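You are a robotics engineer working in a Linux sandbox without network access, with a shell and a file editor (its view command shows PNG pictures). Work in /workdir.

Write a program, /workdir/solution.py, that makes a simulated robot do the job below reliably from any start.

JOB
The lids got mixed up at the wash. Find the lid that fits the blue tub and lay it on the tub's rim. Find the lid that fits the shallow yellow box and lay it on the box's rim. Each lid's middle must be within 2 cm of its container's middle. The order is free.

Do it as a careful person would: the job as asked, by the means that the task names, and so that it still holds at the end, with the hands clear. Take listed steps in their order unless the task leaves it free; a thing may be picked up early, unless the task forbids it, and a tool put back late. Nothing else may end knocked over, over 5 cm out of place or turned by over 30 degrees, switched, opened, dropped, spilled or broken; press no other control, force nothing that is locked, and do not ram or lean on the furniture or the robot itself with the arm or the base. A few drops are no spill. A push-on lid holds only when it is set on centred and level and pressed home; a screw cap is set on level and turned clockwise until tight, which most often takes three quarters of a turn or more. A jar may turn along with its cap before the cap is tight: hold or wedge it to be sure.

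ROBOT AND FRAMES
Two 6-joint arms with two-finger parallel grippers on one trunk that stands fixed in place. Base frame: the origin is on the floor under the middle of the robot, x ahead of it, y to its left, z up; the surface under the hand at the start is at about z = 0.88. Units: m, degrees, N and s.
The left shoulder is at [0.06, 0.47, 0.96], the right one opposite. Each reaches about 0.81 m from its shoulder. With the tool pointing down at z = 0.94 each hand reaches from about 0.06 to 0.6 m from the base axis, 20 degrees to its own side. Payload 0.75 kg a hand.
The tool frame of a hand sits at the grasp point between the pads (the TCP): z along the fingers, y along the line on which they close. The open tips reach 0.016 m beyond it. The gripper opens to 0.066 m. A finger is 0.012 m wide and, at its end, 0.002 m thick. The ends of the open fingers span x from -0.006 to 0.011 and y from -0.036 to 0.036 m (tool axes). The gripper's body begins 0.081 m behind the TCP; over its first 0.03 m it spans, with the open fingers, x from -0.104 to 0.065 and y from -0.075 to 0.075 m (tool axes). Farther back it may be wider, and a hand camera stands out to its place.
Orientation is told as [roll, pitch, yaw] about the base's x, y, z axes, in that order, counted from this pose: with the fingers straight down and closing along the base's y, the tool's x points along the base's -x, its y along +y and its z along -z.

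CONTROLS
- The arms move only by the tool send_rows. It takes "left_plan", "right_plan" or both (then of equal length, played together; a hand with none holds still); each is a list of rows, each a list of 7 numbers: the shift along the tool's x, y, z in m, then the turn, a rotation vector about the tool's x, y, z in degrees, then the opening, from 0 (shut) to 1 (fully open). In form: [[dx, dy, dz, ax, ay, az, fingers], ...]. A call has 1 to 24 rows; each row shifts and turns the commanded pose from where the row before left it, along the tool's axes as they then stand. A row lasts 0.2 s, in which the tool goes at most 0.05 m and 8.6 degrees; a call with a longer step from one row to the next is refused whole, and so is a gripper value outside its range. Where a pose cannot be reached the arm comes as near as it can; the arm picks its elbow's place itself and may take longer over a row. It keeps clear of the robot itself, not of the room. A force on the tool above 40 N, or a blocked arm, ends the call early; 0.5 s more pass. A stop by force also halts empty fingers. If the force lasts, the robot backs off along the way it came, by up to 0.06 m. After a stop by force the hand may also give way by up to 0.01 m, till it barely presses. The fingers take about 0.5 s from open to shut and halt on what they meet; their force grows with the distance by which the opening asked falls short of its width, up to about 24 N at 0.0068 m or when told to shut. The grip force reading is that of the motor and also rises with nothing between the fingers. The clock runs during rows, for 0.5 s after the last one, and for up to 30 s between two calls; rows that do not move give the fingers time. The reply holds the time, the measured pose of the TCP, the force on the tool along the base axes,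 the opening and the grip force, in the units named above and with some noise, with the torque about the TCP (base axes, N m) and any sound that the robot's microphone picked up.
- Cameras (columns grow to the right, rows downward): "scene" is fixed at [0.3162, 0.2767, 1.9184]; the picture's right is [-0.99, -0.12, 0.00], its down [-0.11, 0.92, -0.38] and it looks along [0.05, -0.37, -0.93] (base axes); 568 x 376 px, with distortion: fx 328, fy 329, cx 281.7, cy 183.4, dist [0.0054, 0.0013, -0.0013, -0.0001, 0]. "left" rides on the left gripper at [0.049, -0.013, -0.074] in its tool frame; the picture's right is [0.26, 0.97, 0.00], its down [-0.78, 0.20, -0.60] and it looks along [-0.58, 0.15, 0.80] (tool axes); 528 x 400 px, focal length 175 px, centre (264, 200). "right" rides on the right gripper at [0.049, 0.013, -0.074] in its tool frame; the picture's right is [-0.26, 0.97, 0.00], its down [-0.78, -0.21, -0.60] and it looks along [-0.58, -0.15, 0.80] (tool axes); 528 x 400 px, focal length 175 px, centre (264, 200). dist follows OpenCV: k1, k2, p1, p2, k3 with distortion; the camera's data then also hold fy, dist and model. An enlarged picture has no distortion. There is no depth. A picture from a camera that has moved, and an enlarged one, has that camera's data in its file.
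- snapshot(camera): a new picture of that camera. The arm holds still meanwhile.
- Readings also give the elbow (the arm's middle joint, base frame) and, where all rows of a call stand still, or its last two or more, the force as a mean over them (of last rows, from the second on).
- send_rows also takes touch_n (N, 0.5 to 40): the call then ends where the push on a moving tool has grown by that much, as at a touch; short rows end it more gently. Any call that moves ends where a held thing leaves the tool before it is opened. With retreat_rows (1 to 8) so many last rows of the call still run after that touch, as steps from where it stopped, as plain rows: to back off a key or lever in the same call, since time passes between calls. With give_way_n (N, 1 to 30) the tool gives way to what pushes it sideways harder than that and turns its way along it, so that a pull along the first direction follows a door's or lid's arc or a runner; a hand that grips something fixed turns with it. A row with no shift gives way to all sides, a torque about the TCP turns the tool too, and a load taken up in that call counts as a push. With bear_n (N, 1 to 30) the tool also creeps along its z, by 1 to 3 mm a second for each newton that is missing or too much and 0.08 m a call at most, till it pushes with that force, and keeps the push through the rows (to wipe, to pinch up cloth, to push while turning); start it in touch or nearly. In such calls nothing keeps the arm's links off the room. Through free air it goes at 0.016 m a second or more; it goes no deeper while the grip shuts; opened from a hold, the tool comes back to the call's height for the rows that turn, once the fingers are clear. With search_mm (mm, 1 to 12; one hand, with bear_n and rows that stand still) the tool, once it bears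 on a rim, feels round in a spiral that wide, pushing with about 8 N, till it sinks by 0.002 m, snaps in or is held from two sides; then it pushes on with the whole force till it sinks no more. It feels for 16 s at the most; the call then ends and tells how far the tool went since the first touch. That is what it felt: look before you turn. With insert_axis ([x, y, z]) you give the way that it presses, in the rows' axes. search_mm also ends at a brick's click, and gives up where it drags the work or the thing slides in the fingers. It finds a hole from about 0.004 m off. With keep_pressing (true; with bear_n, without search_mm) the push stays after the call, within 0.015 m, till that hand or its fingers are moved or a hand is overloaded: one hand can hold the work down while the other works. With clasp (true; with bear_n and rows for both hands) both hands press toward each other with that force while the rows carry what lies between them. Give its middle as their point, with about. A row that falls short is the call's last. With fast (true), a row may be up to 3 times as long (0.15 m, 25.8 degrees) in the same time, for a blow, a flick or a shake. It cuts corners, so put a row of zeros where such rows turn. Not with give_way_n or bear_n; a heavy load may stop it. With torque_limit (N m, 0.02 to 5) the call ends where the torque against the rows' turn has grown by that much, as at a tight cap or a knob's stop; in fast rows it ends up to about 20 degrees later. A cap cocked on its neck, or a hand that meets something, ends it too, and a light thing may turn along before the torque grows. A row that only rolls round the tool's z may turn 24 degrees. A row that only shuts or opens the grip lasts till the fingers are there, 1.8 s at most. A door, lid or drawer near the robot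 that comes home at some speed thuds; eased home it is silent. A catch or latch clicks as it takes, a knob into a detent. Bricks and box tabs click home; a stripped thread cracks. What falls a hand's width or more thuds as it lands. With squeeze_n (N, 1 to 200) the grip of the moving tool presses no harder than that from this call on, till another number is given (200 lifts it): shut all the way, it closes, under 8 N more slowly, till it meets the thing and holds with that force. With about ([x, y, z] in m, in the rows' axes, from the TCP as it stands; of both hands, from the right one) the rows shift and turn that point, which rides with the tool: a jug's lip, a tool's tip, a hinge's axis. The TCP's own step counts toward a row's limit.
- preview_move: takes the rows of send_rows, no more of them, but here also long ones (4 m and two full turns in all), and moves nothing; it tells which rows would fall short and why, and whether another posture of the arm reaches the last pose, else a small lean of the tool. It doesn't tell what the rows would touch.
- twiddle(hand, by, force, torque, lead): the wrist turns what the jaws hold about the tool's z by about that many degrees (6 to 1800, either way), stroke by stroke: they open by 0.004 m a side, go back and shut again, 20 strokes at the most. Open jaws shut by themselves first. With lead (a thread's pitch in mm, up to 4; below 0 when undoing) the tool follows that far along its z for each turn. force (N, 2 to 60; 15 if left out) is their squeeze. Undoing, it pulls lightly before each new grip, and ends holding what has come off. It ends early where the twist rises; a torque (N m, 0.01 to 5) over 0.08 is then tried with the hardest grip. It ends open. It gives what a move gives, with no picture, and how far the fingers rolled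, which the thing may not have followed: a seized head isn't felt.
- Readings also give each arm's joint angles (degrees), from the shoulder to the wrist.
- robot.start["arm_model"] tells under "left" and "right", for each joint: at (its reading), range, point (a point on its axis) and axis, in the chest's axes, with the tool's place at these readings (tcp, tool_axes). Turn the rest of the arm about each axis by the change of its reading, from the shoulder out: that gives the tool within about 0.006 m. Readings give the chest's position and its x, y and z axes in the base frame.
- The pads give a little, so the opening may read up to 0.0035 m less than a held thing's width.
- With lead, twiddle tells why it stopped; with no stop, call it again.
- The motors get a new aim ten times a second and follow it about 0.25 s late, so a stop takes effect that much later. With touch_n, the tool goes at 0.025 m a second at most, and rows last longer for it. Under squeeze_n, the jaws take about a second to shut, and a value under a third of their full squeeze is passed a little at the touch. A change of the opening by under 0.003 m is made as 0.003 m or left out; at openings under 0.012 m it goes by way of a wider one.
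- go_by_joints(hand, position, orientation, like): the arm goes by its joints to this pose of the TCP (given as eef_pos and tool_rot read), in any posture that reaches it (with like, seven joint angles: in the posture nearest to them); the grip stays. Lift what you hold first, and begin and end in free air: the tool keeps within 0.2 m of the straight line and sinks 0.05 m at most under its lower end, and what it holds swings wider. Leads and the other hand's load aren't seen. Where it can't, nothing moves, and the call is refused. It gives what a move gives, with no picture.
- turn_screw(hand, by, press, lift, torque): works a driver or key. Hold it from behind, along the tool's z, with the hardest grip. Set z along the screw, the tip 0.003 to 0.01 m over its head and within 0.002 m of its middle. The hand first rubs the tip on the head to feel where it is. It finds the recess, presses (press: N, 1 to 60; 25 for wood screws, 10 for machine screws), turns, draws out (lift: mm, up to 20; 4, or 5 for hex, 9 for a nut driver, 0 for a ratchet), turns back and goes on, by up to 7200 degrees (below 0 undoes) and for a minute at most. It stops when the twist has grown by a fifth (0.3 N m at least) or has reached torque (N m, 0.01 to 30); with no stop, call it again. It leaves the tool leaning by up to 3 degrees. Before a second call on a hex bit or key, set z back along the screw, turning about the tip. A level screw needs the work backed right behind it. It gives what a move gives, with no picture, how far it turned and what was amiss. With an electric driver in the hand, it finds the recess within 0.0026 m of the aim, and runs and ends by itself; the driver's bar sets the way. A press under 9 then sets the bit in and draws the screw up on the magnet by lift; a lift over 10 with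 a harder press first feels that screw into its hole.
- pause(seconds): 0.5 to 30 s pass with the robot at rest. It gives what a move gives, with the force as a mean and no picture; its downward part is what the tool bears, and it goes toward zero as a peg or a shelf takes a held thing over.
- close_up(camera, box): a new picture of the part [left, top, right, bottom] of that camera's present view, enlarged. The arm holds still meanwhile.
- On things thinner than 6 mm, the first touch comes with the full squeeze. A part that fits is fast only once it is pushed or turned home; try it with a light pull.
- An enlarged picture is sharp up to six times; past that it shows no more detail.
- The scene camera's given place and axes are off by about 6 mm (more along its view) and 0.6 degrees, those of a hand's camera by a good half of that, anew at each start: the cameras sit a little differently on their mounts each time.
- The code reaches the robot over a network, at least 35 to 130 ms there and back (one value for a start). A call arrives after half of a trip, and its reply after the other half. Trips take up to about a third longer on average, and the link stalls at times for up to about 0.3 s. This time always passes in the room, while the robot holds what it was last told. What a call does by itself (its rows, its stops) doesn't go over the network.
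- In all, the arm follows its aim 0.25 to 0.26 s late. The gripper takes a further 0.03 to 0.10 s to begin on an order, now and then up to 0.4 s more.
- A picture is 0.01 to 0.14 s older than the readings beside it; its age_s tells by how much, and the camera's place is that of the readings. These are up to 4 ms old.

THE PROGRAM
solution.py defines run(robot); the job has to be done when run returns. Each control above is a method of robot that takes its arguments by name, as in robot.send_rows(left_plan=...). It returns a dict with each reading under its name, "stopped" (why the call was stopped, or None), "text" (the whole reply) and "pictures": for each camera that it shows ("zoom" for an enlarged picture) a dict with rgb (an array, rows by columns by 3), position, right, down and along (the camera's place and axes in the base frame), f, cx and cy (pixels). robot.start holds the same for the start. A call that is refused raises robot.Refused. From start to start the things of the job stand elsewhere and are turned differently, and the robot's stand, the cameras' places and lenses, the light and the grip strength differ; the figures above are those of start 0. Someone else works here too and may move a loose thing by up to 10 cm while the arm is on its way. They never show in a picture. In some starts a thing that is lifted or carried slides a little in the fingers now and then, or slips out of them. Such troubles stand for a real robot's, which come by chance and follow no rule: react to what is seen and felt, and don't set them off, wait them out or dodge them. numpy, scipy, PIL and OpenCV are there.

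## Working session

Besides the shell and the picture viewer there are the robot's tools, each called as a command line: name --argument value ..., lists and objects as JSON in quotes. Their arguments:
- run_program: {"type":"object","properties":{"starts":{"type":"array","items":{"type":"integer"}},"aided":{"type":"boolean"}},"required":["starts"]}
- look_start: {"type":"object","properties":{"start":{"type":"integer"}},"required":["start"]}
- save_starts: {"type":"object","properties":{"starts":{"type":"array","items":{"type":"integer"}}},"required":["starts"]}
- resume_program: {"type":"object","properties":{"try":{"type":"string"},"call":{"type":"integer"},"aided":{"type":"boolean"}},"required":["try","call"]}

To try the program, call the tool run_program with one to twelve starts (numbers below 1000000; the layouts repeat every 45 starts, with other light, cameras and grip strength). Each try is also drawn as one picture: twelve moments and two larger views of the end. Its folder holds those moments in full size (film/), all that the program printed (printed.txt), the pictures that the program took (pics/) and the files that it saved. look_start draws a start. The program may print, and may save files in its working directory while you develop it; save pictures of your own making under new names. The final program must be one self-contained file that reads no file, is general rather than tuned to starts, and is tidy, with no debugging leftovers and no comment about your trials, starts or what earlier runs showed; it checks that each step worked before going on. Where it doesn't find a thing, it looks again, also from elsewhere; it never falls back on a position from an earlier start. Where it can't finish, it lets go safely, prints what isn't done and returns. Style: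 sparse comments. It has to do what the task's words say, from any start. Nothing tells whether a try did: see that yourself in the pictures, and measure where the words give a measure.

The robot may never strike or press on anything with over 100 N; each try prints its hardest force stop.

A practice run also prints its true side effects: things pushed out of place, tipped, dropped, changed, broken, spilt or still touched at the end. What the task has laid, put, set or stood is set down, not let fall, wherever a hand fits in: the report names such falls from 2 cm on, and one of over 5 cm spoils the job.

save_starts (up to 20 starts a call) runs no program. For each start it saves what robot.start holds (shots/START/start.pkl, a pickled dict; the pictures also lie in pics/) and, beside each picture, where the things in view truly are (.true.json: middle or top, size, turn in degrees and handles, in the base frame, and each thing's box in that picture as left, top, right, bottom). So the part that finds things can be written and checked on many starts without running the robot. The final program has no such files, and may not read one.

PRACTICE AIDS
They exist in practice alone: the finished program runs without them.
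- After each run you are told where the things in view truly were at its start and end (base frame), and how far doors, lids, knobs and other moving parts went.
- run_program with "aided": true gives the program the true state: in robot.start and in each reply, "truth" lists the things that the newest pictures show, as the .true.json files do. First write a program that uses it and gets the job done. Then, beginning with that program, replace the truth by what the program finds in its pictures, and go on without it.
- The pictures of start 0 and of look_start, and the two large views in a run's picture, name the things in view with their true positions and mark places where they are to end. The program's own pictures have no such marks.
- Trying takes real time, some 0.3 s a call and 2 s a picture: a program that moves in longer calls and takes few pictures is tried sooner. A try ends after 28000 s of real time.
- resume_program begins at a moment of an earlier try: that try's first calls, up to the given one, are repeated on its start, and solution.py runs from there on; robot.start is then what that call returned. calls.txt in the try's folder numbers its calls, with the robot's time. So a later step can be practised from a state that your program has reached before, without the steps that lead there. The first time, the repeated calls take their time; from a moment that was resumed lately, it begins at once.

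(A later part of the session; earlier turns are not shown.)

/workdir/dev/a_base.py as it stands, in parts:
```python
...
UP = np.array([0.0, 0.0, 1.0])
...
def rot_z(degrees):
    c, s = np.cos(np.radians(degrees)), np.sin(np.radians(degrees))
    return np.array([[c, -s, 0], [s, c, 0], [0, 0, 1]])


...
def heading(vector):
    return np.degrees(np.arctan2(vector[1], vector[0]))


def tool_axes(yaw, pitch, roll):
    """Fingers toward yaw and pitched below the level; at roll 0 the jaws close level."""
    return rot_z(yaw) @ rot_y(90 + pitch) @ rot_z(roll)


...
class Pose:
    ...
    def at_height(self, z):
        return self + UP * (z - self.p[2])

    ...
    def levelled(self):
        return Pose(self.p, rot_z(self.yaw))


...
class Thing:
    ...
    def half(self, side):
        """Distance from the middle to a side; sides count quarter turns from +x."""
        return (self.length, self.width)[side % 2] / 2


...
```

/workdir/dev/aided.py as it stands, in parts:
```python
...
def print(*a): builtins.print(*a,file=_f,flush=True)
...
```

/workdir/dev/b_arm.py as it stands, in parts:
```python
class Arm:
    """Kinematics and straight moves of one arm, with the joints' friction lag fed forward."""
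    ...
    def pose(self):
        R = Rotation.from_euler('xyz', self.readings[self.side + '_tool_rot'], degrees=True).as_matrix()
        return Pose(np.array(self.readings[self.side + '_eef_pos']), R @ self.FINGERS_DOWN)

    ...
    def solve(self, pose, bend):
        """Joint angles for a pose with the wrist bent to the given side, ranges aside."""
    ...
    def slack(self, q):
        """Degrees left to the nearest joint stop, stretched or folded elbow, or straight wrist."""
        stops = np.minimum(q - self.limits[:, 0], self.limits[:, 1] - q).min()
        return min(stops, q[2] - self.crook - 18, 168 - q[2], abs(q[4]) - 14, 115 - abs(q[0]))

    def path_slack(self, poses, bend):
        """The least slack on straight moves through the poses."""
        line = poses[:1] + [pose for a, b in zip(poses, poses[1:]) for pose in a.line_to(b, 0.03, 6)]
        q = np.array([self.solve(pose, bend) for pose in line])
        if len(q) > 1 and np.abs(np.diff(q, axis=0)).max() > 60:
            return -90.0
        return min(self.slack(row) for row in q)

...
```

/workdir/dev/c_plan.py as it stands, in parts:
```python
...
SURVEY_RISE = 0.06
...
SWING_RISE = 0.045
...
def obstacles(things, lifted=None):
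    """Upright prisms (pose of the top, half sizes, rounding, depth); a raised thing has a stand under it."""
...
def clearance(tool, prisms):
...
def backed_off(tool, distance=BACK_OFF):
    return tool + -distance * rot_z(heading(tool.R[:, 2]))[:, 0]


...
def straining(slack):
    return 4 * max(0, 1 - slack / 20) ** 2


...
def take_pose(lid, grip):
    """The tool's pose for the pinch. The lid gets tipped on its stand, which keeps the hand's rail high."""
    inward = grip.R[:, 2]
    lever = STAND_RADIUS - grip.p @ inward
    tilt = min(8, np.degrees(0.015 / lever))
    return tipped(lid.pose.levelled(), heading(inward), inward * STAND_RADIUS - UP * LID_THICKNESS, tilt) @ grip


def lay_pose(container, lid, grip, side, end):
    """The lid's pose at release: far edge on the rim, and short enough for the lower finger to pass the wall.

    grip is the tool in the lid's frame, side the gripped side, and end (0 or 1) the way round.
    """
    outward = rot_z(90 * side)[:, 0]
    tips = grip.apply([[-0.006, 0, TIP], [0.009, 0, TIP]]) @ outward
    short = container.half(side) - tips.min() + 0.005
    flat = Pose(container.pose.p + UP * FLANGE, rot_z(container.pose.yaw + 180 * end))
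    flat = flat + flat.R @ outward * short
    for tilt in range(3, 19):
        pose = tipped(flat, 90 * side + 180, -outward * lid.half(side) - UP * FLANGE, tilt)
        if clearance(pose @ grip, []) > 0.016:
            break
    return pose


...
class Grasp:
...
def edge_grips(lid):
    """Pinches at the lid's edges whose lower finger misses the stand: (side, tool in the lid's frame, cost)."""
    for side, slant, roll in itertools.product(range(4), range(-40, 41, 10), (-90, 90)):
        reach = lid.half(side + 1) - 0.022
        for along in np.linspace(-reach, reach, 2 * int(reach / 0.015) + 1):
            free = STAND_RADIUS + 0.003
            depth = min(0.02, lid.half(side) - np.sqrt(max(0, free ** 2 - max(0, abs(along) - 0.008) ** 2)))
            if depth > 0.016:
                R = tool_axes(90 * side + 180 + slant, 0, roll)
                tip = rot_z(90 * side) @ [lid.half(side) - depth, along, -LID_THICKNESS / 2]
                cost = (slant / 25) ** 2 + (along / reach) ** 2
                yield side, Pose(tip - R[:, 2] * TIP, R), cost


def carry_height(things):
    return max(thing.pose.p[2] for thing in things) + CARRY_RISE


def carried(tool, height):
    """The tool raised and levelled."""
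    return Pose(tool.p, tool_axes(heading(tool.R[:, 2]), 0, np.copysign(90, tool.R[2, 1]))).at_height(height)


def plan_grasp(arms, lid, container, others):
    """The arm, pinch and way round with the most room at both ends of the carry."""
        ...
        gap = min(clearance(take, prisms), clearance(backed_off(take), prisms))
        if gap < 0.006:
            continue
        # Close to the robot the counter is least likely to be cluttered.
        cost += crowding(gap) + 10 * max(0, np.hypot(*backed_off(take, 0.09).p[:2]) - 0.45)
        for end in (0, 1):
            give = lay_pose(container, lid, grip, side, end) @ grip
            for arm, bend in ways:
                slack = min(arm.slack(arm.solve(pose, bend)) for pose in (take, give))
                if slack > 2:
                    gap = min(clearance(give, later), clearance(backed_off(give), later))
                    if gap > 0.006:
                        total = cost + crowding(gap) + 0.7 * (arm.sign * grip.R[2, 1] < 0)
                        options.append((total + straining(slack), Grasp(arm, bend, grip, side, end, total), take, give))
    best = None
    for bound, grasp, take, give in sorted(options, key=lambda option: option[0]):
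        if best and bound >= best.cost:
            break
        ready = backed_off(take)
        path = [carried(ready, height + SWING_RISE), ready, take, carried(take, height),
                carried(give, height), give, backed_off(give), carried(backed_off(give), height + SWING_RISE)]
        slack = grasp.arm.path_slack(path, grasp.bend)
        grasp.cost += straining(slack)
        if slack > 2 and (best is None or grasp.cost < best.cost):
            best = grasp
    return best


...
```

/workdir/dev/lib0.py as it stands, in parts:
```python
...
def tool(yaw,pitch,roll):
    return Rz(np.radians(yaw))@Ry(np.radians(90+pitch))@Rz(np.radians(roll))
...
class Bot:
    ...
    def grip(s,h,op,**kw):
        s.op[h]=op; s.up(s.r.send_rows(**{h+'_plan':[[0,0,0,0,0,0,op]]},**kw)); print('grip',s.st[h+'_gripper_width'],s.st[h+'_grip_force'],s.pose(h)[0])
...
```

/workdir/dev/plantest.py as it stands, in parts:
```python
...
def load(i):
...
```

View /workdir/tmp/a.png

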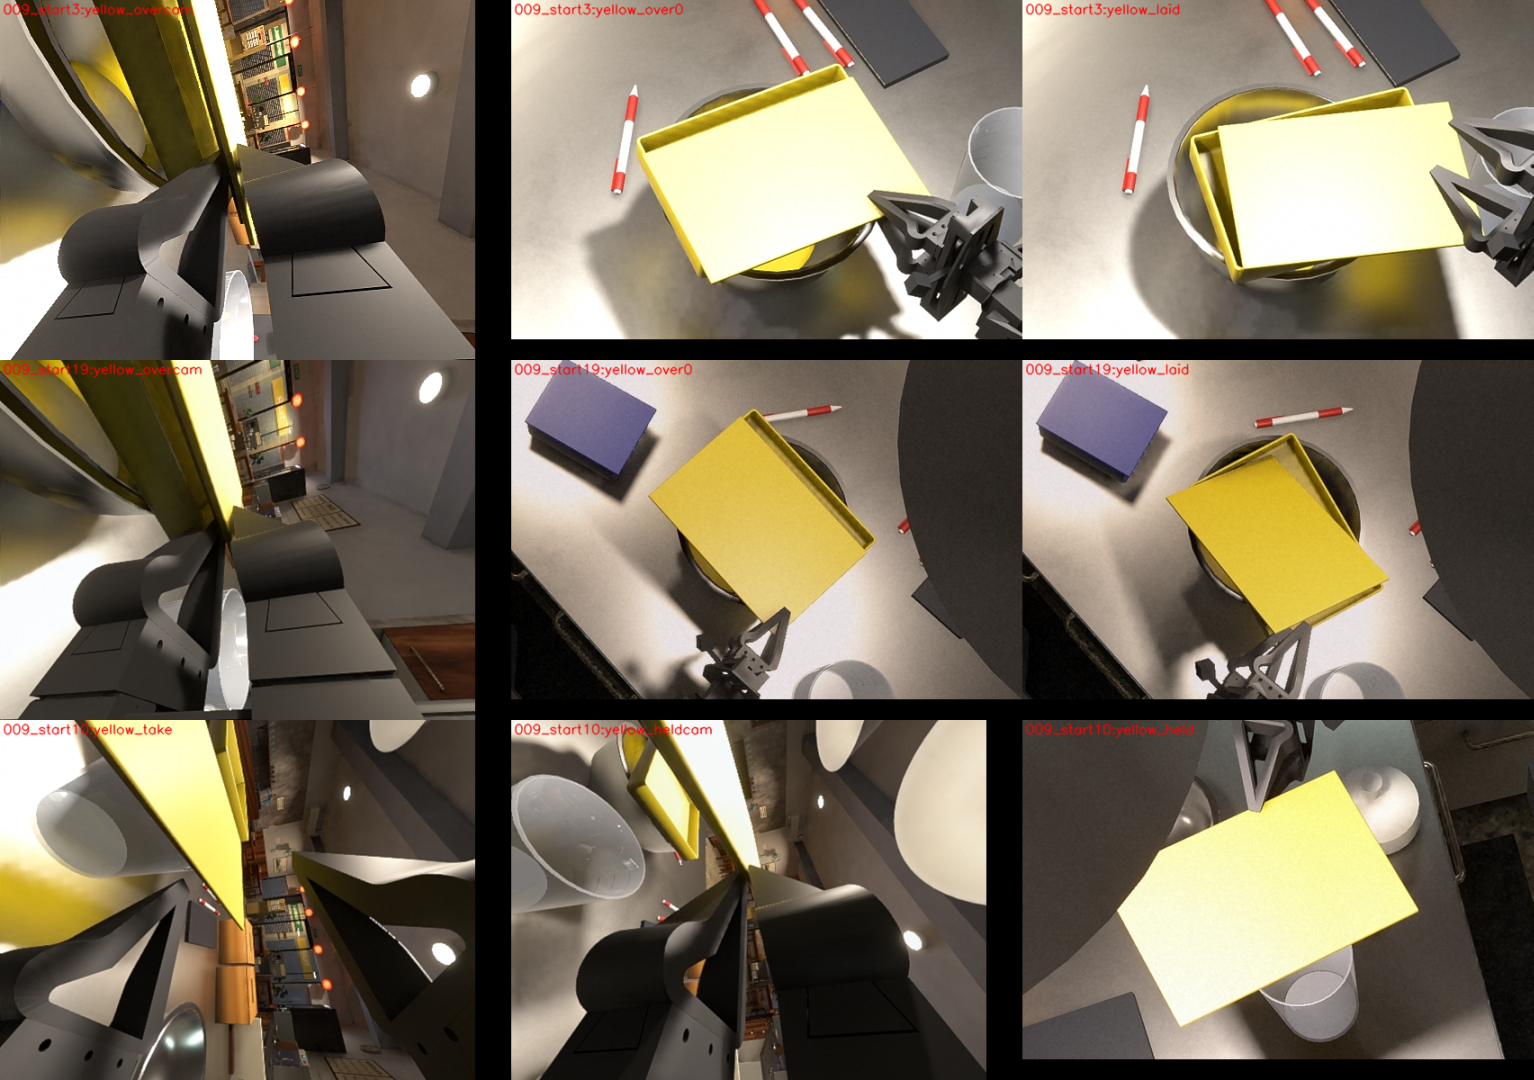

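```bash
cd /workdir; cat dev/plantest.py dev/cover.py; python - <<'E'
import pickle
s=pickle.load(open('shots/3/start.pkl','rb'))
print(s['arm_model']['right']['range'])
E
time python dev/plantest.py
```

```text
import pickle,json,time,sys
for f in ('a_base','b_arm','c_plan'): exec(open(f'/workdir/dev/{f}.py').read())
np.set_printoptions(precision=3,suppress=True)
class Rb: pass
def load(i):
    T={}
    for c in ['scene','left','right']:
        for t in json.load(open(f'/workdir/shots/{i}/pics/000_{c}.true.json'))['things']: T[t['name']]=t
    r=Rb(); r.start=pickle.load(open(f'/workdir/shots/{i}/start.pkl','rb'))
    tub=Thing('blue tub','blue',.14,.1,.056,True); box=Thing('yellow food box','yellow',.22,.15,.031,True)
    th=[tub,lid_for(tub),box,lid_for(box)]
    for t,n in zip(th,['blue tub','blue tub lid','yellow food box','yellow food box lid']):
        x=T[n]; t.pose=Pose(np.array([*x['centre'][:2],x['foot_top_z'][1]]),rot_z(x['yaw']+(90 if 'yellow' in n else 0)))
    return r,th
if __name__=='__main__':
  for i in range(20):
    r,th=load(i); rd=dict(r.start); arms=[Arm(r,s,rd) for s in('left','right')]
    for k in (0,2):
        c,l=th[k],th[k+1]; o=[t for t in th if t is not c and t is not l]
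        t0=time.time(); g=plan_grasp(arms,l,c,o); dt=time.time()-t0
        if g is None: print(i,c.name,'NONE'); continue
        take=take_pose(l,g.grip); lp=lay_pose(c,l,g.grip,g.side,g.end); give=lp@g.grip; pr=obstacles(th)
        side=(g.side+2*g.end)%4
        ps=[plan_push([g.arm]+[a for a in arms if a is not g.arm],c.pose.p+c.pose.R@rot_z(90*(side+j))[:,0]*(c.half(side+j)+0.04),c.pose.p+c.pose.R@rot_z(90*(side+j))[:,0]*c.half(side+j),th) for j in range(4)]
        print(i,c.colour[0],'%.1fs'%dt,g.arm.side[0],g.bend,'cost %.1f'%g.cost,'cam up' if g.arm.sign*g.grip.R[2,1]>0 else 'cam dn',(take.p-l.pose.p)[:2],'yaw %d -> %d'%(heading(take.R[:,2]),heading(give.R[:,2])),'tilt %d'%round(lp.tilt),'gap %.3f %.3f'%(clearance(take,pr),clearance(give,obstacles(th,l))),[p and (p.arm.side[0],round(float(p.cost),1)) for p in ps])
__name__='x'
exec(open('/workdir/dev/plantest.py').read())
rng=np.random.default_rng(0)
r,th=load(0); rd=dict(r.start); arms=[Arm(r,s,rd) for s in('left','right')]
base=[t.pose for t in th]; bad=0;N=int(sys.argv[1]);cs=[]
for n in range(N):
    sh=np.array([rng.choice([0,0,0.05]),rng.choice([-0.1,-0.05,0,0.05]),0])
    for t,p in zip(th,base): t.pose=p+sh
    while True:
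        p=np.array([rng.uniform(0.34,0.5),th[1].pose.p[1]-rng.uniform(0.14,0.26),0.936])
        if np.hypot(*(p-th[2].pose.p)[:2])>0.19: break
    th[0].pose=Pose(p,rot_z(rng.uniform(-90,90)))
    g=plan_grasp(arms,th[1],th[0],th[2:])
    if g is None: bad+=1; print('NONE',sh[:2],p[:2],round(th[0].pose.yaw))
    else:
        cs.append(g.cost); side=(g.side+2*g.end)%4
        o=th[0].pose.R@rot_z(90*side)[:,0]; m=th[0].pose.p
        if plan_push(arms,m+o*(th[0].half(side)+0.045),m+o*th[0].half(side),th) is None: print('nopush',sh[:2],p[:2],round(th[0].pose.yaw),side)
print(bad,N,np.percentile(cs,[10,50,90,99]))
[[-175.0, 175.0], [-104.0, 70.0], [0.0, 0.0], [2.0, 178.0], [-175.0, 175.0], [-105.0, 126.0], [-175.0, 175.0]]
0 b 0.3s l 1 cost 2.4 cam dn [-0.068  0.   ] yaw 0 -> 20 tilt 9 gap 0.038 0.016 [('l', 0.1), ('r', 4.9), ('l', 8.7), None]
0 y 0.7s r 1 cost 4.6 cam up [-0.065  0.071] yaw -70 -> 20 tilt 3 gap 0.023 0.036 [('r', 0.1), ('r', 1.9), None, None]
1 b 0.3s l -1 cost 4.5 cam up [-0.05   0.047] yaw -90 -> -3 tilt 11 gap 0.038 0.017 [('l', 0.1), ('r', 0.6), None, ('l', 7.0)]
1 y 0.5s r 1 cost 4.1 cam up [-0.065  0.071] yaw -70 -> 20 tilt 3 gap 0.023 0.036 [('r', 0.1), ('r', 1.9), None, None]
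2 b 0.3s l -1 cost 4.4 cam up [-0.055  0.046] yaw -70 -> 5 tilt 12 gap 0.032 0.018 [('l', 0.1), ('r', 1.1), None, None]
2 y 0.7s r 1 cost 4.6 cam up [-0.065  0.071] yaw -70 -> 20 tilt 3 gap 0.023 0.036 [('r', 0.1), ('r', 1.9), None, None]
3 b 0.3s l -1 cost 3.2 cam dn [-0.067 -0.018] yaw 10 -> -63 tilt 10 gap 0.034 0.020 [('l', 1.7), ('r', 0.6), ('r', 2.1), ('l', 5.8)]
3 y 0.5s r 1 cost 4.2 cam up [-0.065  0.071] yaw -70 -> 20 tilt 3 gap 0.023 0.036 [('r', 0.1), ('r', 1.9), None, None]
4 b 0.3s l -1 cost 3.1 cam dn [-0.067 -0.015] yaw 0 -> -70 tilt 9 gap 0.038 0.016 [('l', 2.3), ('r', 0.6), ('r', 0.9), None]
4 y 0.5s r 1 cost 4.5 cam up [-0.093  0.072] yaw -80 -> 10 tilt 3 gap 0.034 0.050 [('r', 0.1), ('r', 1.9), None, None]
5 b 0.4s l -1 cost 4.7 cam up [-0.047  0.047] yaw -100 -> -10 tilt 11 gap 0.035 0.016 [('r', 0.6), ('r', 2.0), None, None]
5 y 0.5s r 1 cost 4.5 cam up [-0.093  0.072] yaw -80 -> 10 tilt 3 gap 0.034 0.050 [('r', 0.1), ('r', 1.9), None, None]
6 b 0.3s l -1 cost 2.3 cam up [-0.067  0.005] yaw -20 -> 7 tilt 10 gap 0.029 0.019 [('r', 0.6), ('r', 4.9), None, ('l', 2.9)]
6 y 0.5s r 1 cost 5.0 cam up [-0.093  0.072] yaw -80 -> 10 tilt 3 gap 0.034 0.050 [('r', 0.3), ('r', 4.0), None, None]
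7 b 0.3s l 1 cost 2.3 cam dn [-0.067 -0.018] yaw 10 -> -40 tilt 10 gap 0.034 0.020 [('r', 2.9), ('r', 0.6), None, None]
7 y 0.5s r 1 cost 4.5 cam up [-0.093  0.072] yaw -80 -> 10 tilt 3 gap 0.034 0.050 [('r', 0.1), ('r', 1.9), None, None]
8 b 0.3s l -1 cost 3.7 cam up [-0.053  0.047] yaw -80 -> 0 tilt 11 gap 0.034 0.016 [('l', 0.3), ('r', 2.1), None, ('l', 5.8)]
8 y 0.5s r 1 cost 4.1 cam up [-0.065  0.071] yaw -70 -> 20 tilt 3 gap 0.023 0.036 [('r', 0.1), ('r', 1.9), None, None]
9 b 0.3s l -1 cost 1.6 cam up [-0.067 -0.003] yaw 10 -> 3 tilt 10 gap 0.035 0.020 [('l', 0.1), ('r', 1.4), None, ('l', 4.2)]
9 y 0.7s r 1 cost 4.6 cam up [-0.065  0.071] yaw -70 -> 20 tilt 3 gap 0.023 0.036 [('r', 0.1), ('r', 1.9), None, None]
10 b 0.4s l -1 cost 5.6 cam up [0.045 0.046] yaw -70 -> -20 tilt 12 gap 0.026 0.018 [('l', 0.1), ('r', 0.6), None, ('l', 2.0)]
10 y 0.9s r -1 cost 5.0 cam up [-0.02  -0.071] yaw 70 -> -20 tilt 3 gap 0.027 0.032 [('r', 0.3), ('r', 1.9), None, None]
11 b 0.3s r -1 cost 3.0 cam up [-0.066 -0.02 ] yaw 20 -> 71 tilt 10 gap 0.029 0.019 [('r', 0.1), None, None, ('l', 2.3)]
11 y 0.5s r 1 cost 4.5 cam up [-0.093  0.072] yaw -80 -> 10 tilt 3 gap 0.034 0.050 [('r', 0.1), ('r', 1.9), None, None]
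12 b 0.3s l 1 cost 2.4 cam dn [-0.067 -0.012] yaw -9 -> 18 tilt 10 gap 0.034 0.020 [('r', 0.8), None, None, ('l', 4.4)]
12 y 0.7s r 1 cost 4.6 cam up [-0.065  0.071] yaw -70 -> 20 tilt 3 gap 0.023 0.036 [('r', 0.1), ('r', 1.9), None, None]
13 b 0.3s l -1 cost 2.3 cam up [-0.067 -0.018] yaw 10 -> -46 tilt 10 gap 0.034 0.020 [('l', 1.5), ('r', 0.6), ('r', 2.8), None]
13 y 0.5s r 1 cost 4.6 cam up [-0.078  0.072] yaw -80 -> 10 tilt 3 gap 0.021 0.047 [('r', 0.1), ('r', 3.3), None, None]
14 b 0.3s l -1 cost 2.8 cam up [-0.066 -0.033] yaw 10 -> -71 tilt 10 gap 0.034 0.020 [('l', 3.3), ('l', 0.1), ('r', 0.6), ('l', 7.0)]
14 y 0.5s r 1 cost 4.1 cam up [-0.065  0.071] yaw -70 -> 20 tilt 3 gap 0.023 0.036 [('r', 0.1), ('r', 1.9), None, None]
15 b 0.3s l 1 cost 2.4 cam dn [-0.067 -0.012] yaw -9 -> 8 tilt 10 gap 0.034 0.020 [('r', 0.6), ('r', 2.9), ('l', 3.2), ('l', 1.6)]
15 y 0.7s r 1 cost 4.6 cam up [-0.065  0.071] yaw -70 -> 20 tilt 3 gap 0.023 0.036 [('r', 0.1), ('r', 1.9), None, None]
16 b 0.3s l -1 cost 1.7 cam up [-0.067 -0.012] yaw -9 -> -15 tilt 10 gap 0.034 0.020 [('l', 0.1), ('r', 0.6), None, ('l', 1.6)]
16 y 0.7s r 1 cost 4.6 cam up [-0.065  0.071] yaw -70 -> 20 tilt 3 gap 0.023 0.036 [('r', 0.1), ('r', 1.9), None, None]
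17 b 0.3s l -1 cost 1.4 cam up [-0.067  0.003] yaw -9 -> 5 tilt 10 gap 0.035 0.020 [('l', 0.3), ('r', 3.8), None, None]
17 y 0.5s r 1 cost 4.1 cam up [-0.065  0.071] yaw -70 -> 20 tilt 3 gap 0.023 0.036 [('r', 0.1), ('r', 1.9), None, None]
18 b 0.3s l -1 cost 2.0 cam up [-0.068  0.   ] yaw 0 -> -63 tilt 9 gap 0.038 0.016 [('l', 1.9), ('r', 0.6), ('r', 1.8), None]
18 y 0.5s r 1 cost 4.6 cam up [-0.078  0.072] yaw -80 -> 10 tilt 3 gap 0.021 0.047 [('r', 0.1), ('r', 3.3), None, None]
19 b 0.4s r -1 cost 4.6 cam up [-0.05  -0.047] yaw 90 -> 17 tilt 11 gap 0.038 0.017 [('r', 0.1), None, None, None]
19 y 0.5s r 1 cost 4.5 cam up [-0.093  0.072] yaw -80 -> 10 tilt 3 gap 0.034 0.050 [('r', 0.1), ('r', 1.9), None, None]
real	0m26.702s
user	0m26.576s
sys	0m0.115s
```

```bash
cd /workdir; cat > dev/pt2.py <<'E'
__name__='x'
exec(open('/workdir/dev/plantest.py').read())
np.set_printoptions(precision=0,suppress=True,linewidth=200)
for i in range(20):
    r,th=load(i); rd=dict(r.start); arms=[Arm(r,s,rd) for s in('left','right')]
    for k in (0,2):
        c,l=th[k],th[k+1]; o=[t for t in th if t is not c and t is not l]
        g=plan_grasp(arms,l,c,o); a=g.arm
        take=take_pose(l,g.grip); lp=lay_pose(c,l,g.grip,g.side,g.end); give=lp@g.grip; h=carry_height(th); ready=backed_off(take)
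        path=[carried(ready, h + SWING_RISE), ready, take, carried(take, h),carried(give, h), give, backed_off(give), carried(backed_off(give), h + SWING_RISE)]
        print(i,c.colour[0],a.side[0],g.bend,'%.1f'%g.cost,'up' if g.arm.sign*g.grip.R[2,1]>0 else 'dn',(g.grip.p[:2]*1000),'%.0f'%a.path_slack(path,g.bend),np.array([a.slack(a.solve(p,g.bend)) for p in path]),a.solve(take,g.bend),a.solve(give,g.bend))
E
python dev/pt2.py
```

```text
0 b l 1 2.4 dn [69. -0.] 19 [35. 20. 23. 30. 24. 32. 28. 19.] [  65.   -9.  145. -104.   67.   47.] [ 82.  36.  91. -76.  94.  38.]
0 y r 1 4.6 up [ 65. -72.] 3 [ 3. 11. 16.  9. 19. 20. 23. 13.] [  49.   25.   97.  -68.  110. -142.] [  38.    1.  135. -155.   47. -106.]
1 b l -1 4.5 up [ 50. -48.] 9 [ 9. 16. 21. 16. 22. 26. 23. 18.] [  1.   6. 127. -95. -84. 138.] [ 85.  44.  73.  96. -78.  26.]
1 y r 1 4.1 up [ 65. -72.] 6 [ 8. 16. 21. 14. 12.  7.  9.  6.] [  44.   20.  106.  -70.  105. -140.] [  28.   -3.  141. -168.   46.  -97.]
2 b l -1 4.4 up [ 55. -47.] 12 [13. 22. 27. 24. 20. 26. 22. 15.] [ -8.  -6. 141. -86. -76. 135.] [ 79.  32.  96.  96. -79.  33.]
2 y r 1 4.6 up [ 65. -72.] 3 [ 3. 11. 16.  9. 19. 19. 23. 13.] [  49.   25.   97.  -68.  110. -142.] [  38.    1.  135. -156.   47. -105.]
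3 b l -1 3.2 dn [68. 18.] 10 [14. 20. 26. 22. 17. 32. 27. 10.] [  72.    7.  125.   90.  -79. -138.] [ 51.  12. 132. -18. -46. -81.]
3 y r 1 4.2 up [ 65. -72.] 6 [ 8. 16. 21. 14. 12.  7.  9.  6.] [  44.   20.  107.  -70.  105. -140.] [  28.   -3.  141. -168.   46.  -97.]
4 b l -1 3.1 dn [69. 15.] 14 [14. 27. 32. 23. 21. 31. 23. 16.] [  73.    9.  123.   84.  -73. -139.] [ 49.  11. 137. -27. -52. -76.]
4 y r 1 4.5 up [ 93. -73.] 3 [ 3. 13. 18. 10. 14.  8. 11.  5.] [  39.   16.  112.  -66.  108. -136.] [  19.   -7.  146. -167.   46.  -98.]
5 b l -1 4.7 up [ 47. -48.] 8 [ 8. 15. 20. 14. 20. 19. 21. 17.] [ 10.  12. 118. -96. -85. 141.] [ 81.  51.  60.  94. -68.  20.]
5 y r 1 4.5 up [ 93. -73.] 3 [ 3. 13. 18. 10. 14.  8. 11.  5.] [  39.   16.  112.  -66.  108. -136.] [  19.   -7.  146. -167.   46.  -98.]
6 b l -1 2.3 up [68. -5.] 16 [24. 20. 26. 25. 20. 24. 21. 16.] [ 48.  -6. 142.  41. -45.  62.] [ 76.  45.  73.  96. -81.  30.]
6 y r 1 5.0 up [ 93. -73.] 2 [ 2. 10. 14.  8. 18. 17. 20. 12.] [  40.   27.   94.  -68.  112. -143.] [  25.    3.  133. -158.   45. -105.]
7 b l 1 2.3 dn [68. 18.] 19 [34. 34. 41. 40. 21. 30. 32. 19.] [ 74.  14. 115. -88.  81.  38.] [  65.   21.  118. -144.   44.   65.]
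7 y r 1 4.5 up [ 93. -73.] 3 [ 3. 13. 18. 10. 14.  8. 11.  5.] [  39.   16.  112.  -66.  108. -136.] [  19.   -7.  146. -167.   46.  -98.]
8 b l -1 3.7 up [ 53. -48.] 14 [14. 23. 29. 24. 23. 20. 21. 18.] [  2.  -0. 134. -88. -76. 136.] [ 80.  50.  63.  96. -77.  19.]
8 y r 1 4.1 up [ 65. -72.] 6 [ 8. 16. 21. 14. 12.  7.  9.  6.] [  44.   20.  106.  -70.  105. -140.] [  28.   -3.  141. -168.   46.  -97.]
9 b l -1 1.6 up [69.  3.] 14 [18. 23. 29. 26. 19. 25. 21. 14.] [ 68.  -3. 138.  86. -76.  45.] [ 82.  31.  98.  95. -80.  37.]
9 y r 1 4.6 up [ 65. -72.] 3 [ 3. 11. 16.  9. 19. 20. 23. 13.] [  49.   25.   97.  -68.  110. -142.] [  38.    1.  135. -155.   47. -106.]
10 b l -1 5.6 up [-45. -47.] 13 [13. 20. 25. 20. 37. 28. 23. 38.] [-14.  12. 119. -92. -80. 140.] [ 66.   8. 140.  56. -58.  59.]
10 y r -1 5.0 up [20. 72.] 6 [ 6. 13. 18. 13. 21. 22. 17. 16.] [-22.  13. 116. -97. -87. 141.] [ 64.  35.  82.  90. -83.  25.]
11 b r -1 3.0 up [68. 20.] 12 [15. 25. 20. 12. 27. 37. 31. 26.] [ 79.  50.  51.  92. -58.   9.] [ 40.  14. 130. -41. -51. 117.]
11 y r 1 4.5 up [ 93. -73.] 3 [ 3. 13. 18. 10. 14.  8. 11.  5.] [  39.   16.  112.  -66.  108. -136.] [  19.   -7.  146. -167.   46.  -98.]
12 b l 1 2.4 dn [68. 12.] 16 [31. 16. 20. 27. 28. 27. 26. 24.] [  61.  -12.  148. -115.   58.   51.] [ 79.  43.  76. -78.  92.  31.]
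12 y r 1 4.6 up [ 65. -72.] 3 [ 3. 11. 16.  9. 19. 20. 23. 13.] [  49.   25.   97.  -68.  110. -142.] [  38.    1.  135. -155.   47. -105.]
13 b l -1 2.3 up [68. 18.] 11 [21. 25. 29. 26. 17. 29. 33. 11.] [ 67.  17. 111.  88. -76.  37.] [ 61.  17. 124.  21. -43.  75.]
13 y r 1 4.6 up [ 78. -73.] 7 [ 8. 16. 20. 14. 13.  8.  9.  7.] [  34.   24.   99.  -71.  106. -143.] [  19.    1.  136. -167.   44.  -98.]
14 b l -1 2.8 up [68. 33.] 13 [15. 20. 25. 21. 30. 20. 14. 17.] [ 73.   9. 122.  91. -80.  41.] [ 35.   3. 148. -44. -58. 108.]
14 y r 1 4.1 up [ 65. -72.] 6 [ 8. 16. 21. 14. 12.  7.  9.  6.] [  44.   20.  107.  -70.  105. -140.] [  28.   -3.  141. -168.   46.  -97.]
15 b l 1 2.4 dn [68. 12.] 16 [31. 16. 20. 27. 31. 26. 25. 26.] [  61.  -12.  148. -115.   58.   51.] [ 84.  44.  73. -80.  88.  29.]
15 y r 1 4.6 up [ 65. -72.] 3 [ 3. 11. 16.  9. 19. 20. 23. 13.] [  49.   25.   97.  -68.  110. -142.] [  38.    1.  135. -155.   47. -105.]
16 b l -1 1.7 up [68. 12.] 16 [31. 16. 20. 27. 28. 28. 23. 23.] [ 61. -12. 148.  65. -58.  51.] [ 87.  27. 107.  84. -70.  45.]
16 y r 1 4.6 up [ 65. -72.] 3 [ 3. 11. 16.  9. 19. 20. 23. 13.] [  49.   25.   97.  -68.  110. -142.] [  38.    1.  135. -155.   47. -106.]
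17 b l -1 1.4 up [69. -3.] 16 [36. 22. 26. 33. 21. 26. 22. 16.] [ 65.  -6. 142.  69. -61.  49.] [ 78.  35.  91.  94. -79.  37.]
17 y r 1 4.1 up [ 65. -72.] 6 [ 8. 16. 21. 14. 12.  7.  9.  6.] [  44.   20.  106.  -70.  105. -140.] [  28.   -3.  141. -168.   46.  -97.]
18 b l -1 2.0 up [69. -0.] 15 [33. 34. 39. 38. 21. 34. 26. 17.] [ 64.   9. 122.  78. -66.  42.] [ 42.  12. 134. -28. -51. 105.]
18 y r 1 4.6 up [ 78. -73.] 7 [ 8. 16. 20. 14. 13.  8.  9.  7.] [  34.   24.   99.  -71.  106. -143.] [  19.    1.  135. -167.   44.  -98.]
19 b r -1 4.6 up [50. 48.] 6 [ 8. 27. 21. 14. 39. 36. 40. 42.] [ 52.  36.  76. -74. -39. 154.] [ 68.  34.  94.  73. -52.  40.]
19 y r 1 4.5 up [ 93. -73.] 3 [ 3. 13. 18. 10. 14.  8. 11.  5.] [  39.   16.  112.  -66.  108. -136.] [  19.   -7.  146. -167.   46.  -98.]
```

```bash
cd /workdir; cat > dev/pt3.py <<'E'
__name__='x'
exec(open('/workdir/dev/plantest.py').read())
np.set_printoptions(precision=0,suppress=True,linewidth=200)
for i in eval(sys.argv[1]):
    r,th=load(i); rd=dict(r.start); arms=[Arm(r,s,rd) for s in('left','right')]
    c,lid=th[2],th[3]; others=th[:2]; print('start',i,lid.pose.p*1000,c.pose.p*1000)
    prisms = obstacles(th); later = obstacles(th, lifted=lid); h = carry_height(th); O=[]
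    for side, grip, cost in edge_grips(lid):
        take = take_pose(lid, grip); ready=backed_off(take)
        gap = min(clearance(take, prisms), clearance(ready, prisms))
        if gap<0.008: continue
        for end in (0,1):
            give = lay_pose(c, lid, grip, side, end) @ grip
            g2=min(clearance(give, later), clearance(backed_off(give), later))
            if g2<0.008: continue
            for a in arms:
              for bend in (1,-1):
                path=[ready+UP*0.06, ready, take, carried(take, h),carried(give, h), give, backed_off(give), backed_off(give)+UP*0.08]
                if min(a.slack(a.solve(p,bend)) for p in (take,give))<8: continue
                sl=a.path_slack(path,bend)
                if sl>8: O.append((-sl,a.side[0],bend,side,end,'up' if a.sign*grip.R[2,1]>0 else 'dn',grip.p[:2]*1000,'yaw %d %d'%(heading(take.R[:,2]),heading(give.R[:,2])),'gap %d %d'%(gap*1000,g2*1000),'c %.1f'%cost,'r %.2f'%np.hypot(*backed_off(take, 0.09).p[:2])))
    O.sort(key=lambda o:o[0]); seen={}
    for o in O:
        k=o[1:6]+(o[7],)
        if k not in seen: seen[k]=[]
        seen[k].append(o)
    for k,v in seen.items():
        v.sort(key=lambda o:float(o[9][2:])); o=v[0]; print('%.0f'%-o[0],*o[1:],len(v))
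E
python dev/pt3.py "[0,3,4]"
```

```text
start 0 [ 480. -400. 1013.] [ 560. -170. 1022.]
10 r -1 1 1 dn [ 8. 71.] yaw 59 -30 gap 21 22 c 1.4 r 0.69 8
10 r -1 1 1 up [ 8. 71.] yaw 59 -30 gap 13 24 c 1.4 r 0.69 9
8 r -1 1 1 dn [-40.  72.] yaw 70 -20 gap 28 21 c 0.9 r 0.74 4
8 r -1 1 1 up [-40.  72.] yaw 70 -20 gap 26 22 c 0.9 r 0.74 4
9 r 1 3 0 up [ 50. -72.] yaw -70 20 gap 9 41 c 0.9 r 0.47 1
start 3 [ 480. -450. 1013.] [ 560. -220. 1022.]
8 r -1 1 1 dn [ 8. 71.] yaw 59 -30 gap 21 22 c 1.4 r 0.73 7
8 r -1 1 1 up [ 8. 71.] yaw 59 -30 gap 13 24 c 1.4 r 0.73 7
11 r -1 3 0 up [ 25. -69.] yaw -49 40 gap 12 12 c 2.6 r 0.51 1
11 r 1 3 0 up [ 50. -72.] yaw -70 20 gap 9 41 c 0.9 r 0.50 1
start 4 [ 480. -500. 1013.] [ 560. -270. 1022.]
14 r -1 3 0 up [ 25. -69.] yaw -49 40 gap 12 12 c 2.6 r 0.54 1
13 r -1 3 0 dn [ 55. -69.] yaw -49 40 gap 13 27 c 2.8 r 0.52 3
10 r 1 3 0 up [ 78. -73.] yaw -80 10 gap 20 47 c 0.9 r 0.51 1
9 r -1 1 1 dn [-5. 69.] yaw 49 -40 gap 13 13 c 2.6 r 0.77 2
8 r -1 1 1 dn [-67.  71.] yaw 59 -30 gap 23 17 c 2.1 r 0.82 2
8 r -1 1 1 up [-67.  71.] yaw 59 -30 gap 12 19 c 2.1 r 0.82 2
```

```bash
cd /workdir; python - <<'E'
import re
p='dev/c_plan.py'; s=open(p).read()
s=s.replace("short = container.half(side) - tips.min() + 0.005","short = container.half(side) - tips.min() + 0.01")
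s=s.replace("range(-40, 41, 10)","range(-40, 41, 5)")
s=s.replace('''def carried(tool, height):
    """The tool raised and levelled."""
    return Pose(tool.p, tool_axes(heading(tool.R[:, 2]), 0, np.copysign(90, tool.R[2, 1]))).at_height(height)
''','''def carried(tool, height, pitch=0):
    """The tool raised, with its jaws closing upright."""
    return Pose(tool.p, tool_axes(heading(tool.R[:, 2]), pitch, np.copysign(90, tool.R[2, 1]))).at_height(height)


def aloft(tool, height):
    """Where swings to and from a pose near the work begin and end."""
    return carried(tool, height + SWING_RISE, 20)


def slewed(tool, degrees):
    return Pose(tool.p, rot_z(degrees) @ tool.R)
''')
s=s.replace('''                slack = min(arm.slack(arm.solve(pose, bend)) for pose in (take, give))
                if slack > 2:
                    gap = min(clearance(give, later)''','''                slack = min(arm.slack(arm.solve(pose, bend)) for pose in (take, slewed(give, -4), slewed(give, 4)))
                if slack > 1:
                    gap = min(clearance(give, later)''')
s=s.replace("options.append((total + straining(slack), Grasp(arm, bend, grip, side, end, total), take, give))","options.append((Grasp(arm, bend, grip, side, end, total + 1.5 * straining(slack)), take, give))")
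s=s.replace('''    for bound, grasp, take, give in sorted(options, key=lambda option: option[0]):
        if best and bound >= best.cost:
            break
        ready = backed_off(take)
        path = [carried(ready, height + SWING_RISE), ready, take, carried(take, height),
                carried(give, height), give, backed_off(give), carried(backed_off(give), height + SWING_RISE)]
        slack = grasp.arm.path_slack(path, grasp.bend)
        grasp.cost += straining(slack)
''','''    for grasp, take, give in sorted(options, key=lambda option: option[0].cost):
        if best and grasp.cost >= best.cost:
            break
        ready = backed_off(take)
        path = [aloft(ready, height), ready + UP * SURVEY_RISE, ready, take, carried(take, height),
                carried(give, height), give, backed_off(give), carried(backed_off(give), height)]
        slack = grasp.arm.path_slack(path, grasp.bend)
        grasp.cost += 0.3 * straining(slack)
''')
open(p,'w').write(s)
s=open('dev/pt2.py').read()
s=s.replace("path=[carried(ready, h + SWING_RISE), ready, take, carried(take, h),carried(give, h), give, backed_off(give), carried(backed_off(give), h + SWING_RISE)]","path=[aloft(ready,h), ready+UP*SURVEY_RISE,ready, take, carried(take, h),carried(give, h), give, backed_off(give), carried(backed_off(give), h)]")
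s=s.replace("(g.grip.p[:2]*1000),","(g.grip.p[:2]*1000),'yaw %.0f'%heading(take.R[:,2]),'gap %.0f %.0f'%(1000*min(clearance(p,obstacles(th)) for p in (take,ready)),1000*clearance(give,obstacles(th,l))),")
open('dev/pt2.py','w').write(s)
E
time python dev/pt2.py
```

```text
0 b l -1 2.0 up [69. -3.] yaw -10 gap 35 20 7 [42. 20. 13. 17. 25. 12. 19. 15.  7.] [ 59. -15. 151.  63. -57.  51.] [ 83.  30. 101.  99. -86.  43.]
0 y r 1 3.7 up [ 65. -72.] yaw -70 gap 23 40 5 [ 5.  8. 11. 16.  9. 20. 20. 24. 21.] [  49.   25.   97.  -68.  110. -142.] [  38.    1.  136. -155.   47. -106.]
1 b l -1 4.3 up [ 49. -48.] yaw -95 gap 37 17 3 [ 3. 10. 12. 17. 11. 27. 29. 25. 22.] [  1.   9. 123. -99. -88. 139.] [ 86.  41.  80.  93. -74.  30.]
1 y r 1 3.8 up [ 78. -73.] yaw -80 gap 21 52 2 [ 2.  5.  9. 13.  5. 23. 27. 20. 25.] [  43.   23.  101.  -65.  113. -139.] [  34.   -3.  141. -147.   50. -111.]
2 b l -1 4.3 dn [ 54. -48.] yaw -75 gap 33 19 14 [17. 17. 19. 25. 21. 16. 30. 26. 17.] [ -8.  -3. 138. -91. -80. -44.] [  79.   29.  102.   92.  -75. -144.]
2 y r 1 3.7 up [ 65. -72.] yaw -70 gap 23 40 5 [ 5.  8. 11. 16.  9. 20. 20. 24. 21.] [  49.   25.   97.  -68.  110. -142.] [  38.    1.  136. -155.   47. -106.]
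3 b l -1 3.5 up [67. 35.] yaw 20 gap 31 19 9 [ 9. 10. 12. 17. 12. 15. 33. 24. 16.] [ 73.  15. 114.  97. -88.  39.] [ 61.  11. 135.   9. -47.  81.]
3 y r 1 3.8 up [ 78. -73.] yaw -80 gap 21 52 2 [ 2.  5.  9. 13.  5. 23. 27. 20. 25.] [  43.   23.  101.  -65.  113. -139.] [  34.   -3.  141. -147.   50. -111.]
4 b l -1 1.4 up [69.  3.] yaw 10 gap 35 20 15 [18. 18. 19. 24. 20. 15. 29. 21. 15.] [ 74.  12. 118.  92. -81.  39.] [ 54.   8. 139.  -8. -48.  93.]
4 y r 1 3.9 up [ 91. -73.] yaw -85 gap 26 55 3 [ 3.  6. 10. 15.  6. 20. 21. 15. 21.] [  38.   19.  108.  -64.  111. -137.] [  24.   -7.  146. -154.   48. -107.]
5 b l -1 4.3 up [ 46. -48.] yaw -105 gap 33 19 2 [ 2.  9. 11. 16. 10. 29. 23. 26. 30.] [  10.   15.  113. -100.  -89.  141.] [ 81.  47.  67.  91. -63.  25.]
5 y r 1 3.9 up [ 91. -73.] yaw -85 gap 26 55 3 [ 3.  6. 10. 15.  6. 20. 21. 15. 21.] [  38.   19.  108.  -64.  111. -137.] [  24.   -7.  146. -154.   49. -107.]
6 b l -1 2.2 up [68. -5.] yaw -20 gap 29 19 16 [22. 25. 20. 26. 25. 20. 24. 20. 16.] [ 48.  -6. 142.  41. -45.  62.] [ 77.  45.  72.  96. -81.  30.]
6 y r 1 4.7 up [ 93. -73.] yaw -80 gap 33 54 4 [ 4.  7. 10. 14.  8. 18. 18. 20. 20.] [  40.   27.   94.  -68.  112. -143.] [  26.    3.  134. -157.   46. -105.]
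7 b l -1 2.0 up [68. 19.] yaw 15 gap 32 19 12 [12. 13. 15. 20. 15. 27. 33. 37. 30.] [ 75.  17. 110.  95. -85.  37.] [ 68.  21. 117.  46. -47.  59.]
7 y r 1 3.9 up [ 91. -73.] yaw -85 gap 26 55 3 [ 3.  6. 10. 15.  6. 20. 21. 15. 21.] [  38.   19.  108.  -64.  111. -137.] [  25.   -7.  146. -154.   49. -107.]
8 b l -1 4.2 up [ 50. -48.] yaw -90 gap 38 17 2 [ 2. 14. 16. 21. 16. 35. 28. 30. 31.] [  1.   6. 127. -95. -84. 138.] [ 79.  42.  77.  89. -66.  28.]
8 y r 1 3.8 up [ 78. -73.] yaw -80 gap 21 52 2 [ 2.  5.  9. 13.  5. 23. 27. 20. 25.] [  43.   23.  101.  -65.  113. -139.] [  34.   -3.  141. -147.   50. -111.]
9 b l -1 1.4 up [69.  3.] yaw 10 gap 35 20 13 [22. 22. 23. 29. 26. 18. 24. 20. 13.] [ 68.  -3. 138.  86. -76.  45.] [ 83.  31.  98.  95. -81.  37.]
9 y r 1 3.7 up [ 65. -72.] yaw -70 gap 23 40 5 [ 5.  8. 11. 16.  9. 20. 20. 24. 21.] [  49.   25.   97.  -68.  110. -142.] [  38.    1.  136. -155.   47. -106.]
10 b l -1 4.7 up [ 54. -48.] yaw -75 gap 33 19 4 [ 4.  9. 12. 18. 11. 33. 34. 27. 26.] [-19.  -1. 135. -98. -87. 135.] [ 81.  12. 132.  68. -61.  54.]
10 y r -1 4.2 dn [20. 72.] yaw 70 gap 28 36 9 [10. 11. 13. 18. 13.  9. 20. 17.  9.] [-22.  13. 116. -97. -87. -39.] [  64.   34.   82.   90.  -84. -155.]
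11 b l -1 3.5 dn [ 54. -48.] yaw -75 gap 33 19 15 [38. 34. 28. 31. 38. 23. 35. 30. 23.] [ 14.  -2. 137. -75. -64. -46.] [  80.   25.  109.   74.  -58. -138.]
11 y r 1 3.9 up [ 91. -73.] yaw -85 gap 26 55 3 [ 3.  6. 10. 15.  6. 20. 21. 15. 21.] [  38.   19.  108.  -64.  111. -137.] [  24.   -7.  146. -154.   49. -107.]
12 b l 1 2.2 dn [69. -3.] yaw -10 gap 35 20 13 [42. 20. 13. 17. 25. 27. 29. 28. 23.] [  59.  -15.  151. -117.   57.   51.] [ 80.  41.  80. -77.  92.  34.]
12 y r 1 3.7 up [ 65. -72.] yaw -70 gap 23 40 5 [ 5.  8. 11. 16.  9. 20. 20. 24. 21.] [  49.   25.   97.  -68.  110. -142.] [  38.    1.  136. -155.   47. -106.]
13 b l -1 1.3 up [69.  3.] yaw 10 gap 35 20 16 [25. 25. 25. 30. 27. 16. 29. 33. 17.] [ 66.  14. 114.  87. -75.  38.] [ 59.  16. 126.  17. -43.  77.]
13 y r -1 5.2 up [ 53. -71.] yaw -60 gap 21 21 9 [ 9.  9. 11. 16. 12. 21. 33. 27. 22.] [ 34.  17. 111.  97. -89.  38.] [ 10.   3. 134. -28. -47. 110.]
14 b l -1 1.7 up [68.  4.] yaw 15 gap 32 19 14 [15. 15. 17. 22. 18. 29. 22. 16. 26.] [ 72.   8. 124.  93. -83.  41.] [ 33.   4. 146. -41. -57. 107.]
14 y r 1 3.8 up [ 78. -73.] yaw -80 gap 21 52 2 [ 2.  5.  9. 13.  5. 23. 27. 20. 25.] [  43.   23.  101.  -65.  113. -139.] [  34.   -3.  141. -147.   50. -111.]
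15 b l -1 2.2 up [68. 11.] yaw -15 gap 32 19 12 [38. 20. 13. 17. 25. 17. 22. 18. 12.] [ 57. -15. 151.  57. -53.  54.] [ 84.  41.  79.  97. -83.  33.]
15 y r 1 3.7 up [ 65. -72.] yaw -70 gap 23 40 5 [ 5.  8. 11. 16.  9. 20. 20. 24. 21.] [  49.   25.   97.  -68.  110. -142.] [  38.    1.  136. -155.   47. -106.]
16 b l -1 1.5 up [69. -3.] yaw -10 gap 35 20 13 [42. 20. 13. 17. 25. 28. 28. 22. 22.] [ 59. -15. 151.  63. -57.  51.] [ 87.  24. 111.  84. -70.  47.]
16 y r 1 3.6 up [ 65. -72.] yaw -70 gap 23 40 5 [ 5.  8. 11. 16.  9. 20. 20. 24. 21.] [  49.   25.   97.  -68.  110. -142.] [  38.    1.  136. -155.   47. -106.]
17 b l -1 1.3 up [69. -3.] yaw -10 gap 35 20 16 [43. 28. 22. 26. 33. 20. 26. 22. 16.] [ 65.  -6. 142.  69. -61.  49.] [ 78.  35.  91.  95. -79.  37.]
17 y r 1 3.8 up [ 78. -73.] yaw -80 gap 21 52 2 [ 2.  5.  9. 13.  5. 23. 27. 20. 25.] [  43.   23.  101.  -65.  113. -139.] [  34.   -3.  141. -147.   50. -111.]
18 b l -1 1.4 up [69.  3.] yaw 10 gap 35 20 15 [25. 25. 25. 30. 27. 15. 31. 23. 15.] [ 66.  14. 114.  87. -75.  38.] [ 49.  10. 137.  -5. -47.  91.]
18 y r -1 5.2 up [ 53. -71.] yaw -60 gap 21 21 9 [ 9.  9. 11. 16. 12. 21. 33. 27. 22.] [ 34.  17. 111.  97. -89.  38.] [ 10.   3. 134. -28. -47. 110.]
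19 b r -1 3.9 dn [50. 48.] yaw 90 gap 38 17 6 [30. 27. 29. 25. 26. 18. 35. 37. 20.] [ 52.  36.  76. -74. -39. -26.] [  69.   33.   95.   73.  -53. -140.]
19 y r 1 3.9 up [ 91. -73.] yaw -85 gap 26 55 3 [ 3.  6. 10. 15.  6. 20. 21. 15. 21.] [  38.   19.  108.  -64.  111. -137.] [  25.   -7.  146. -154.   49. -107.]
real	0m33.613s
user	0m33.668s
sys	0m0.075s
```

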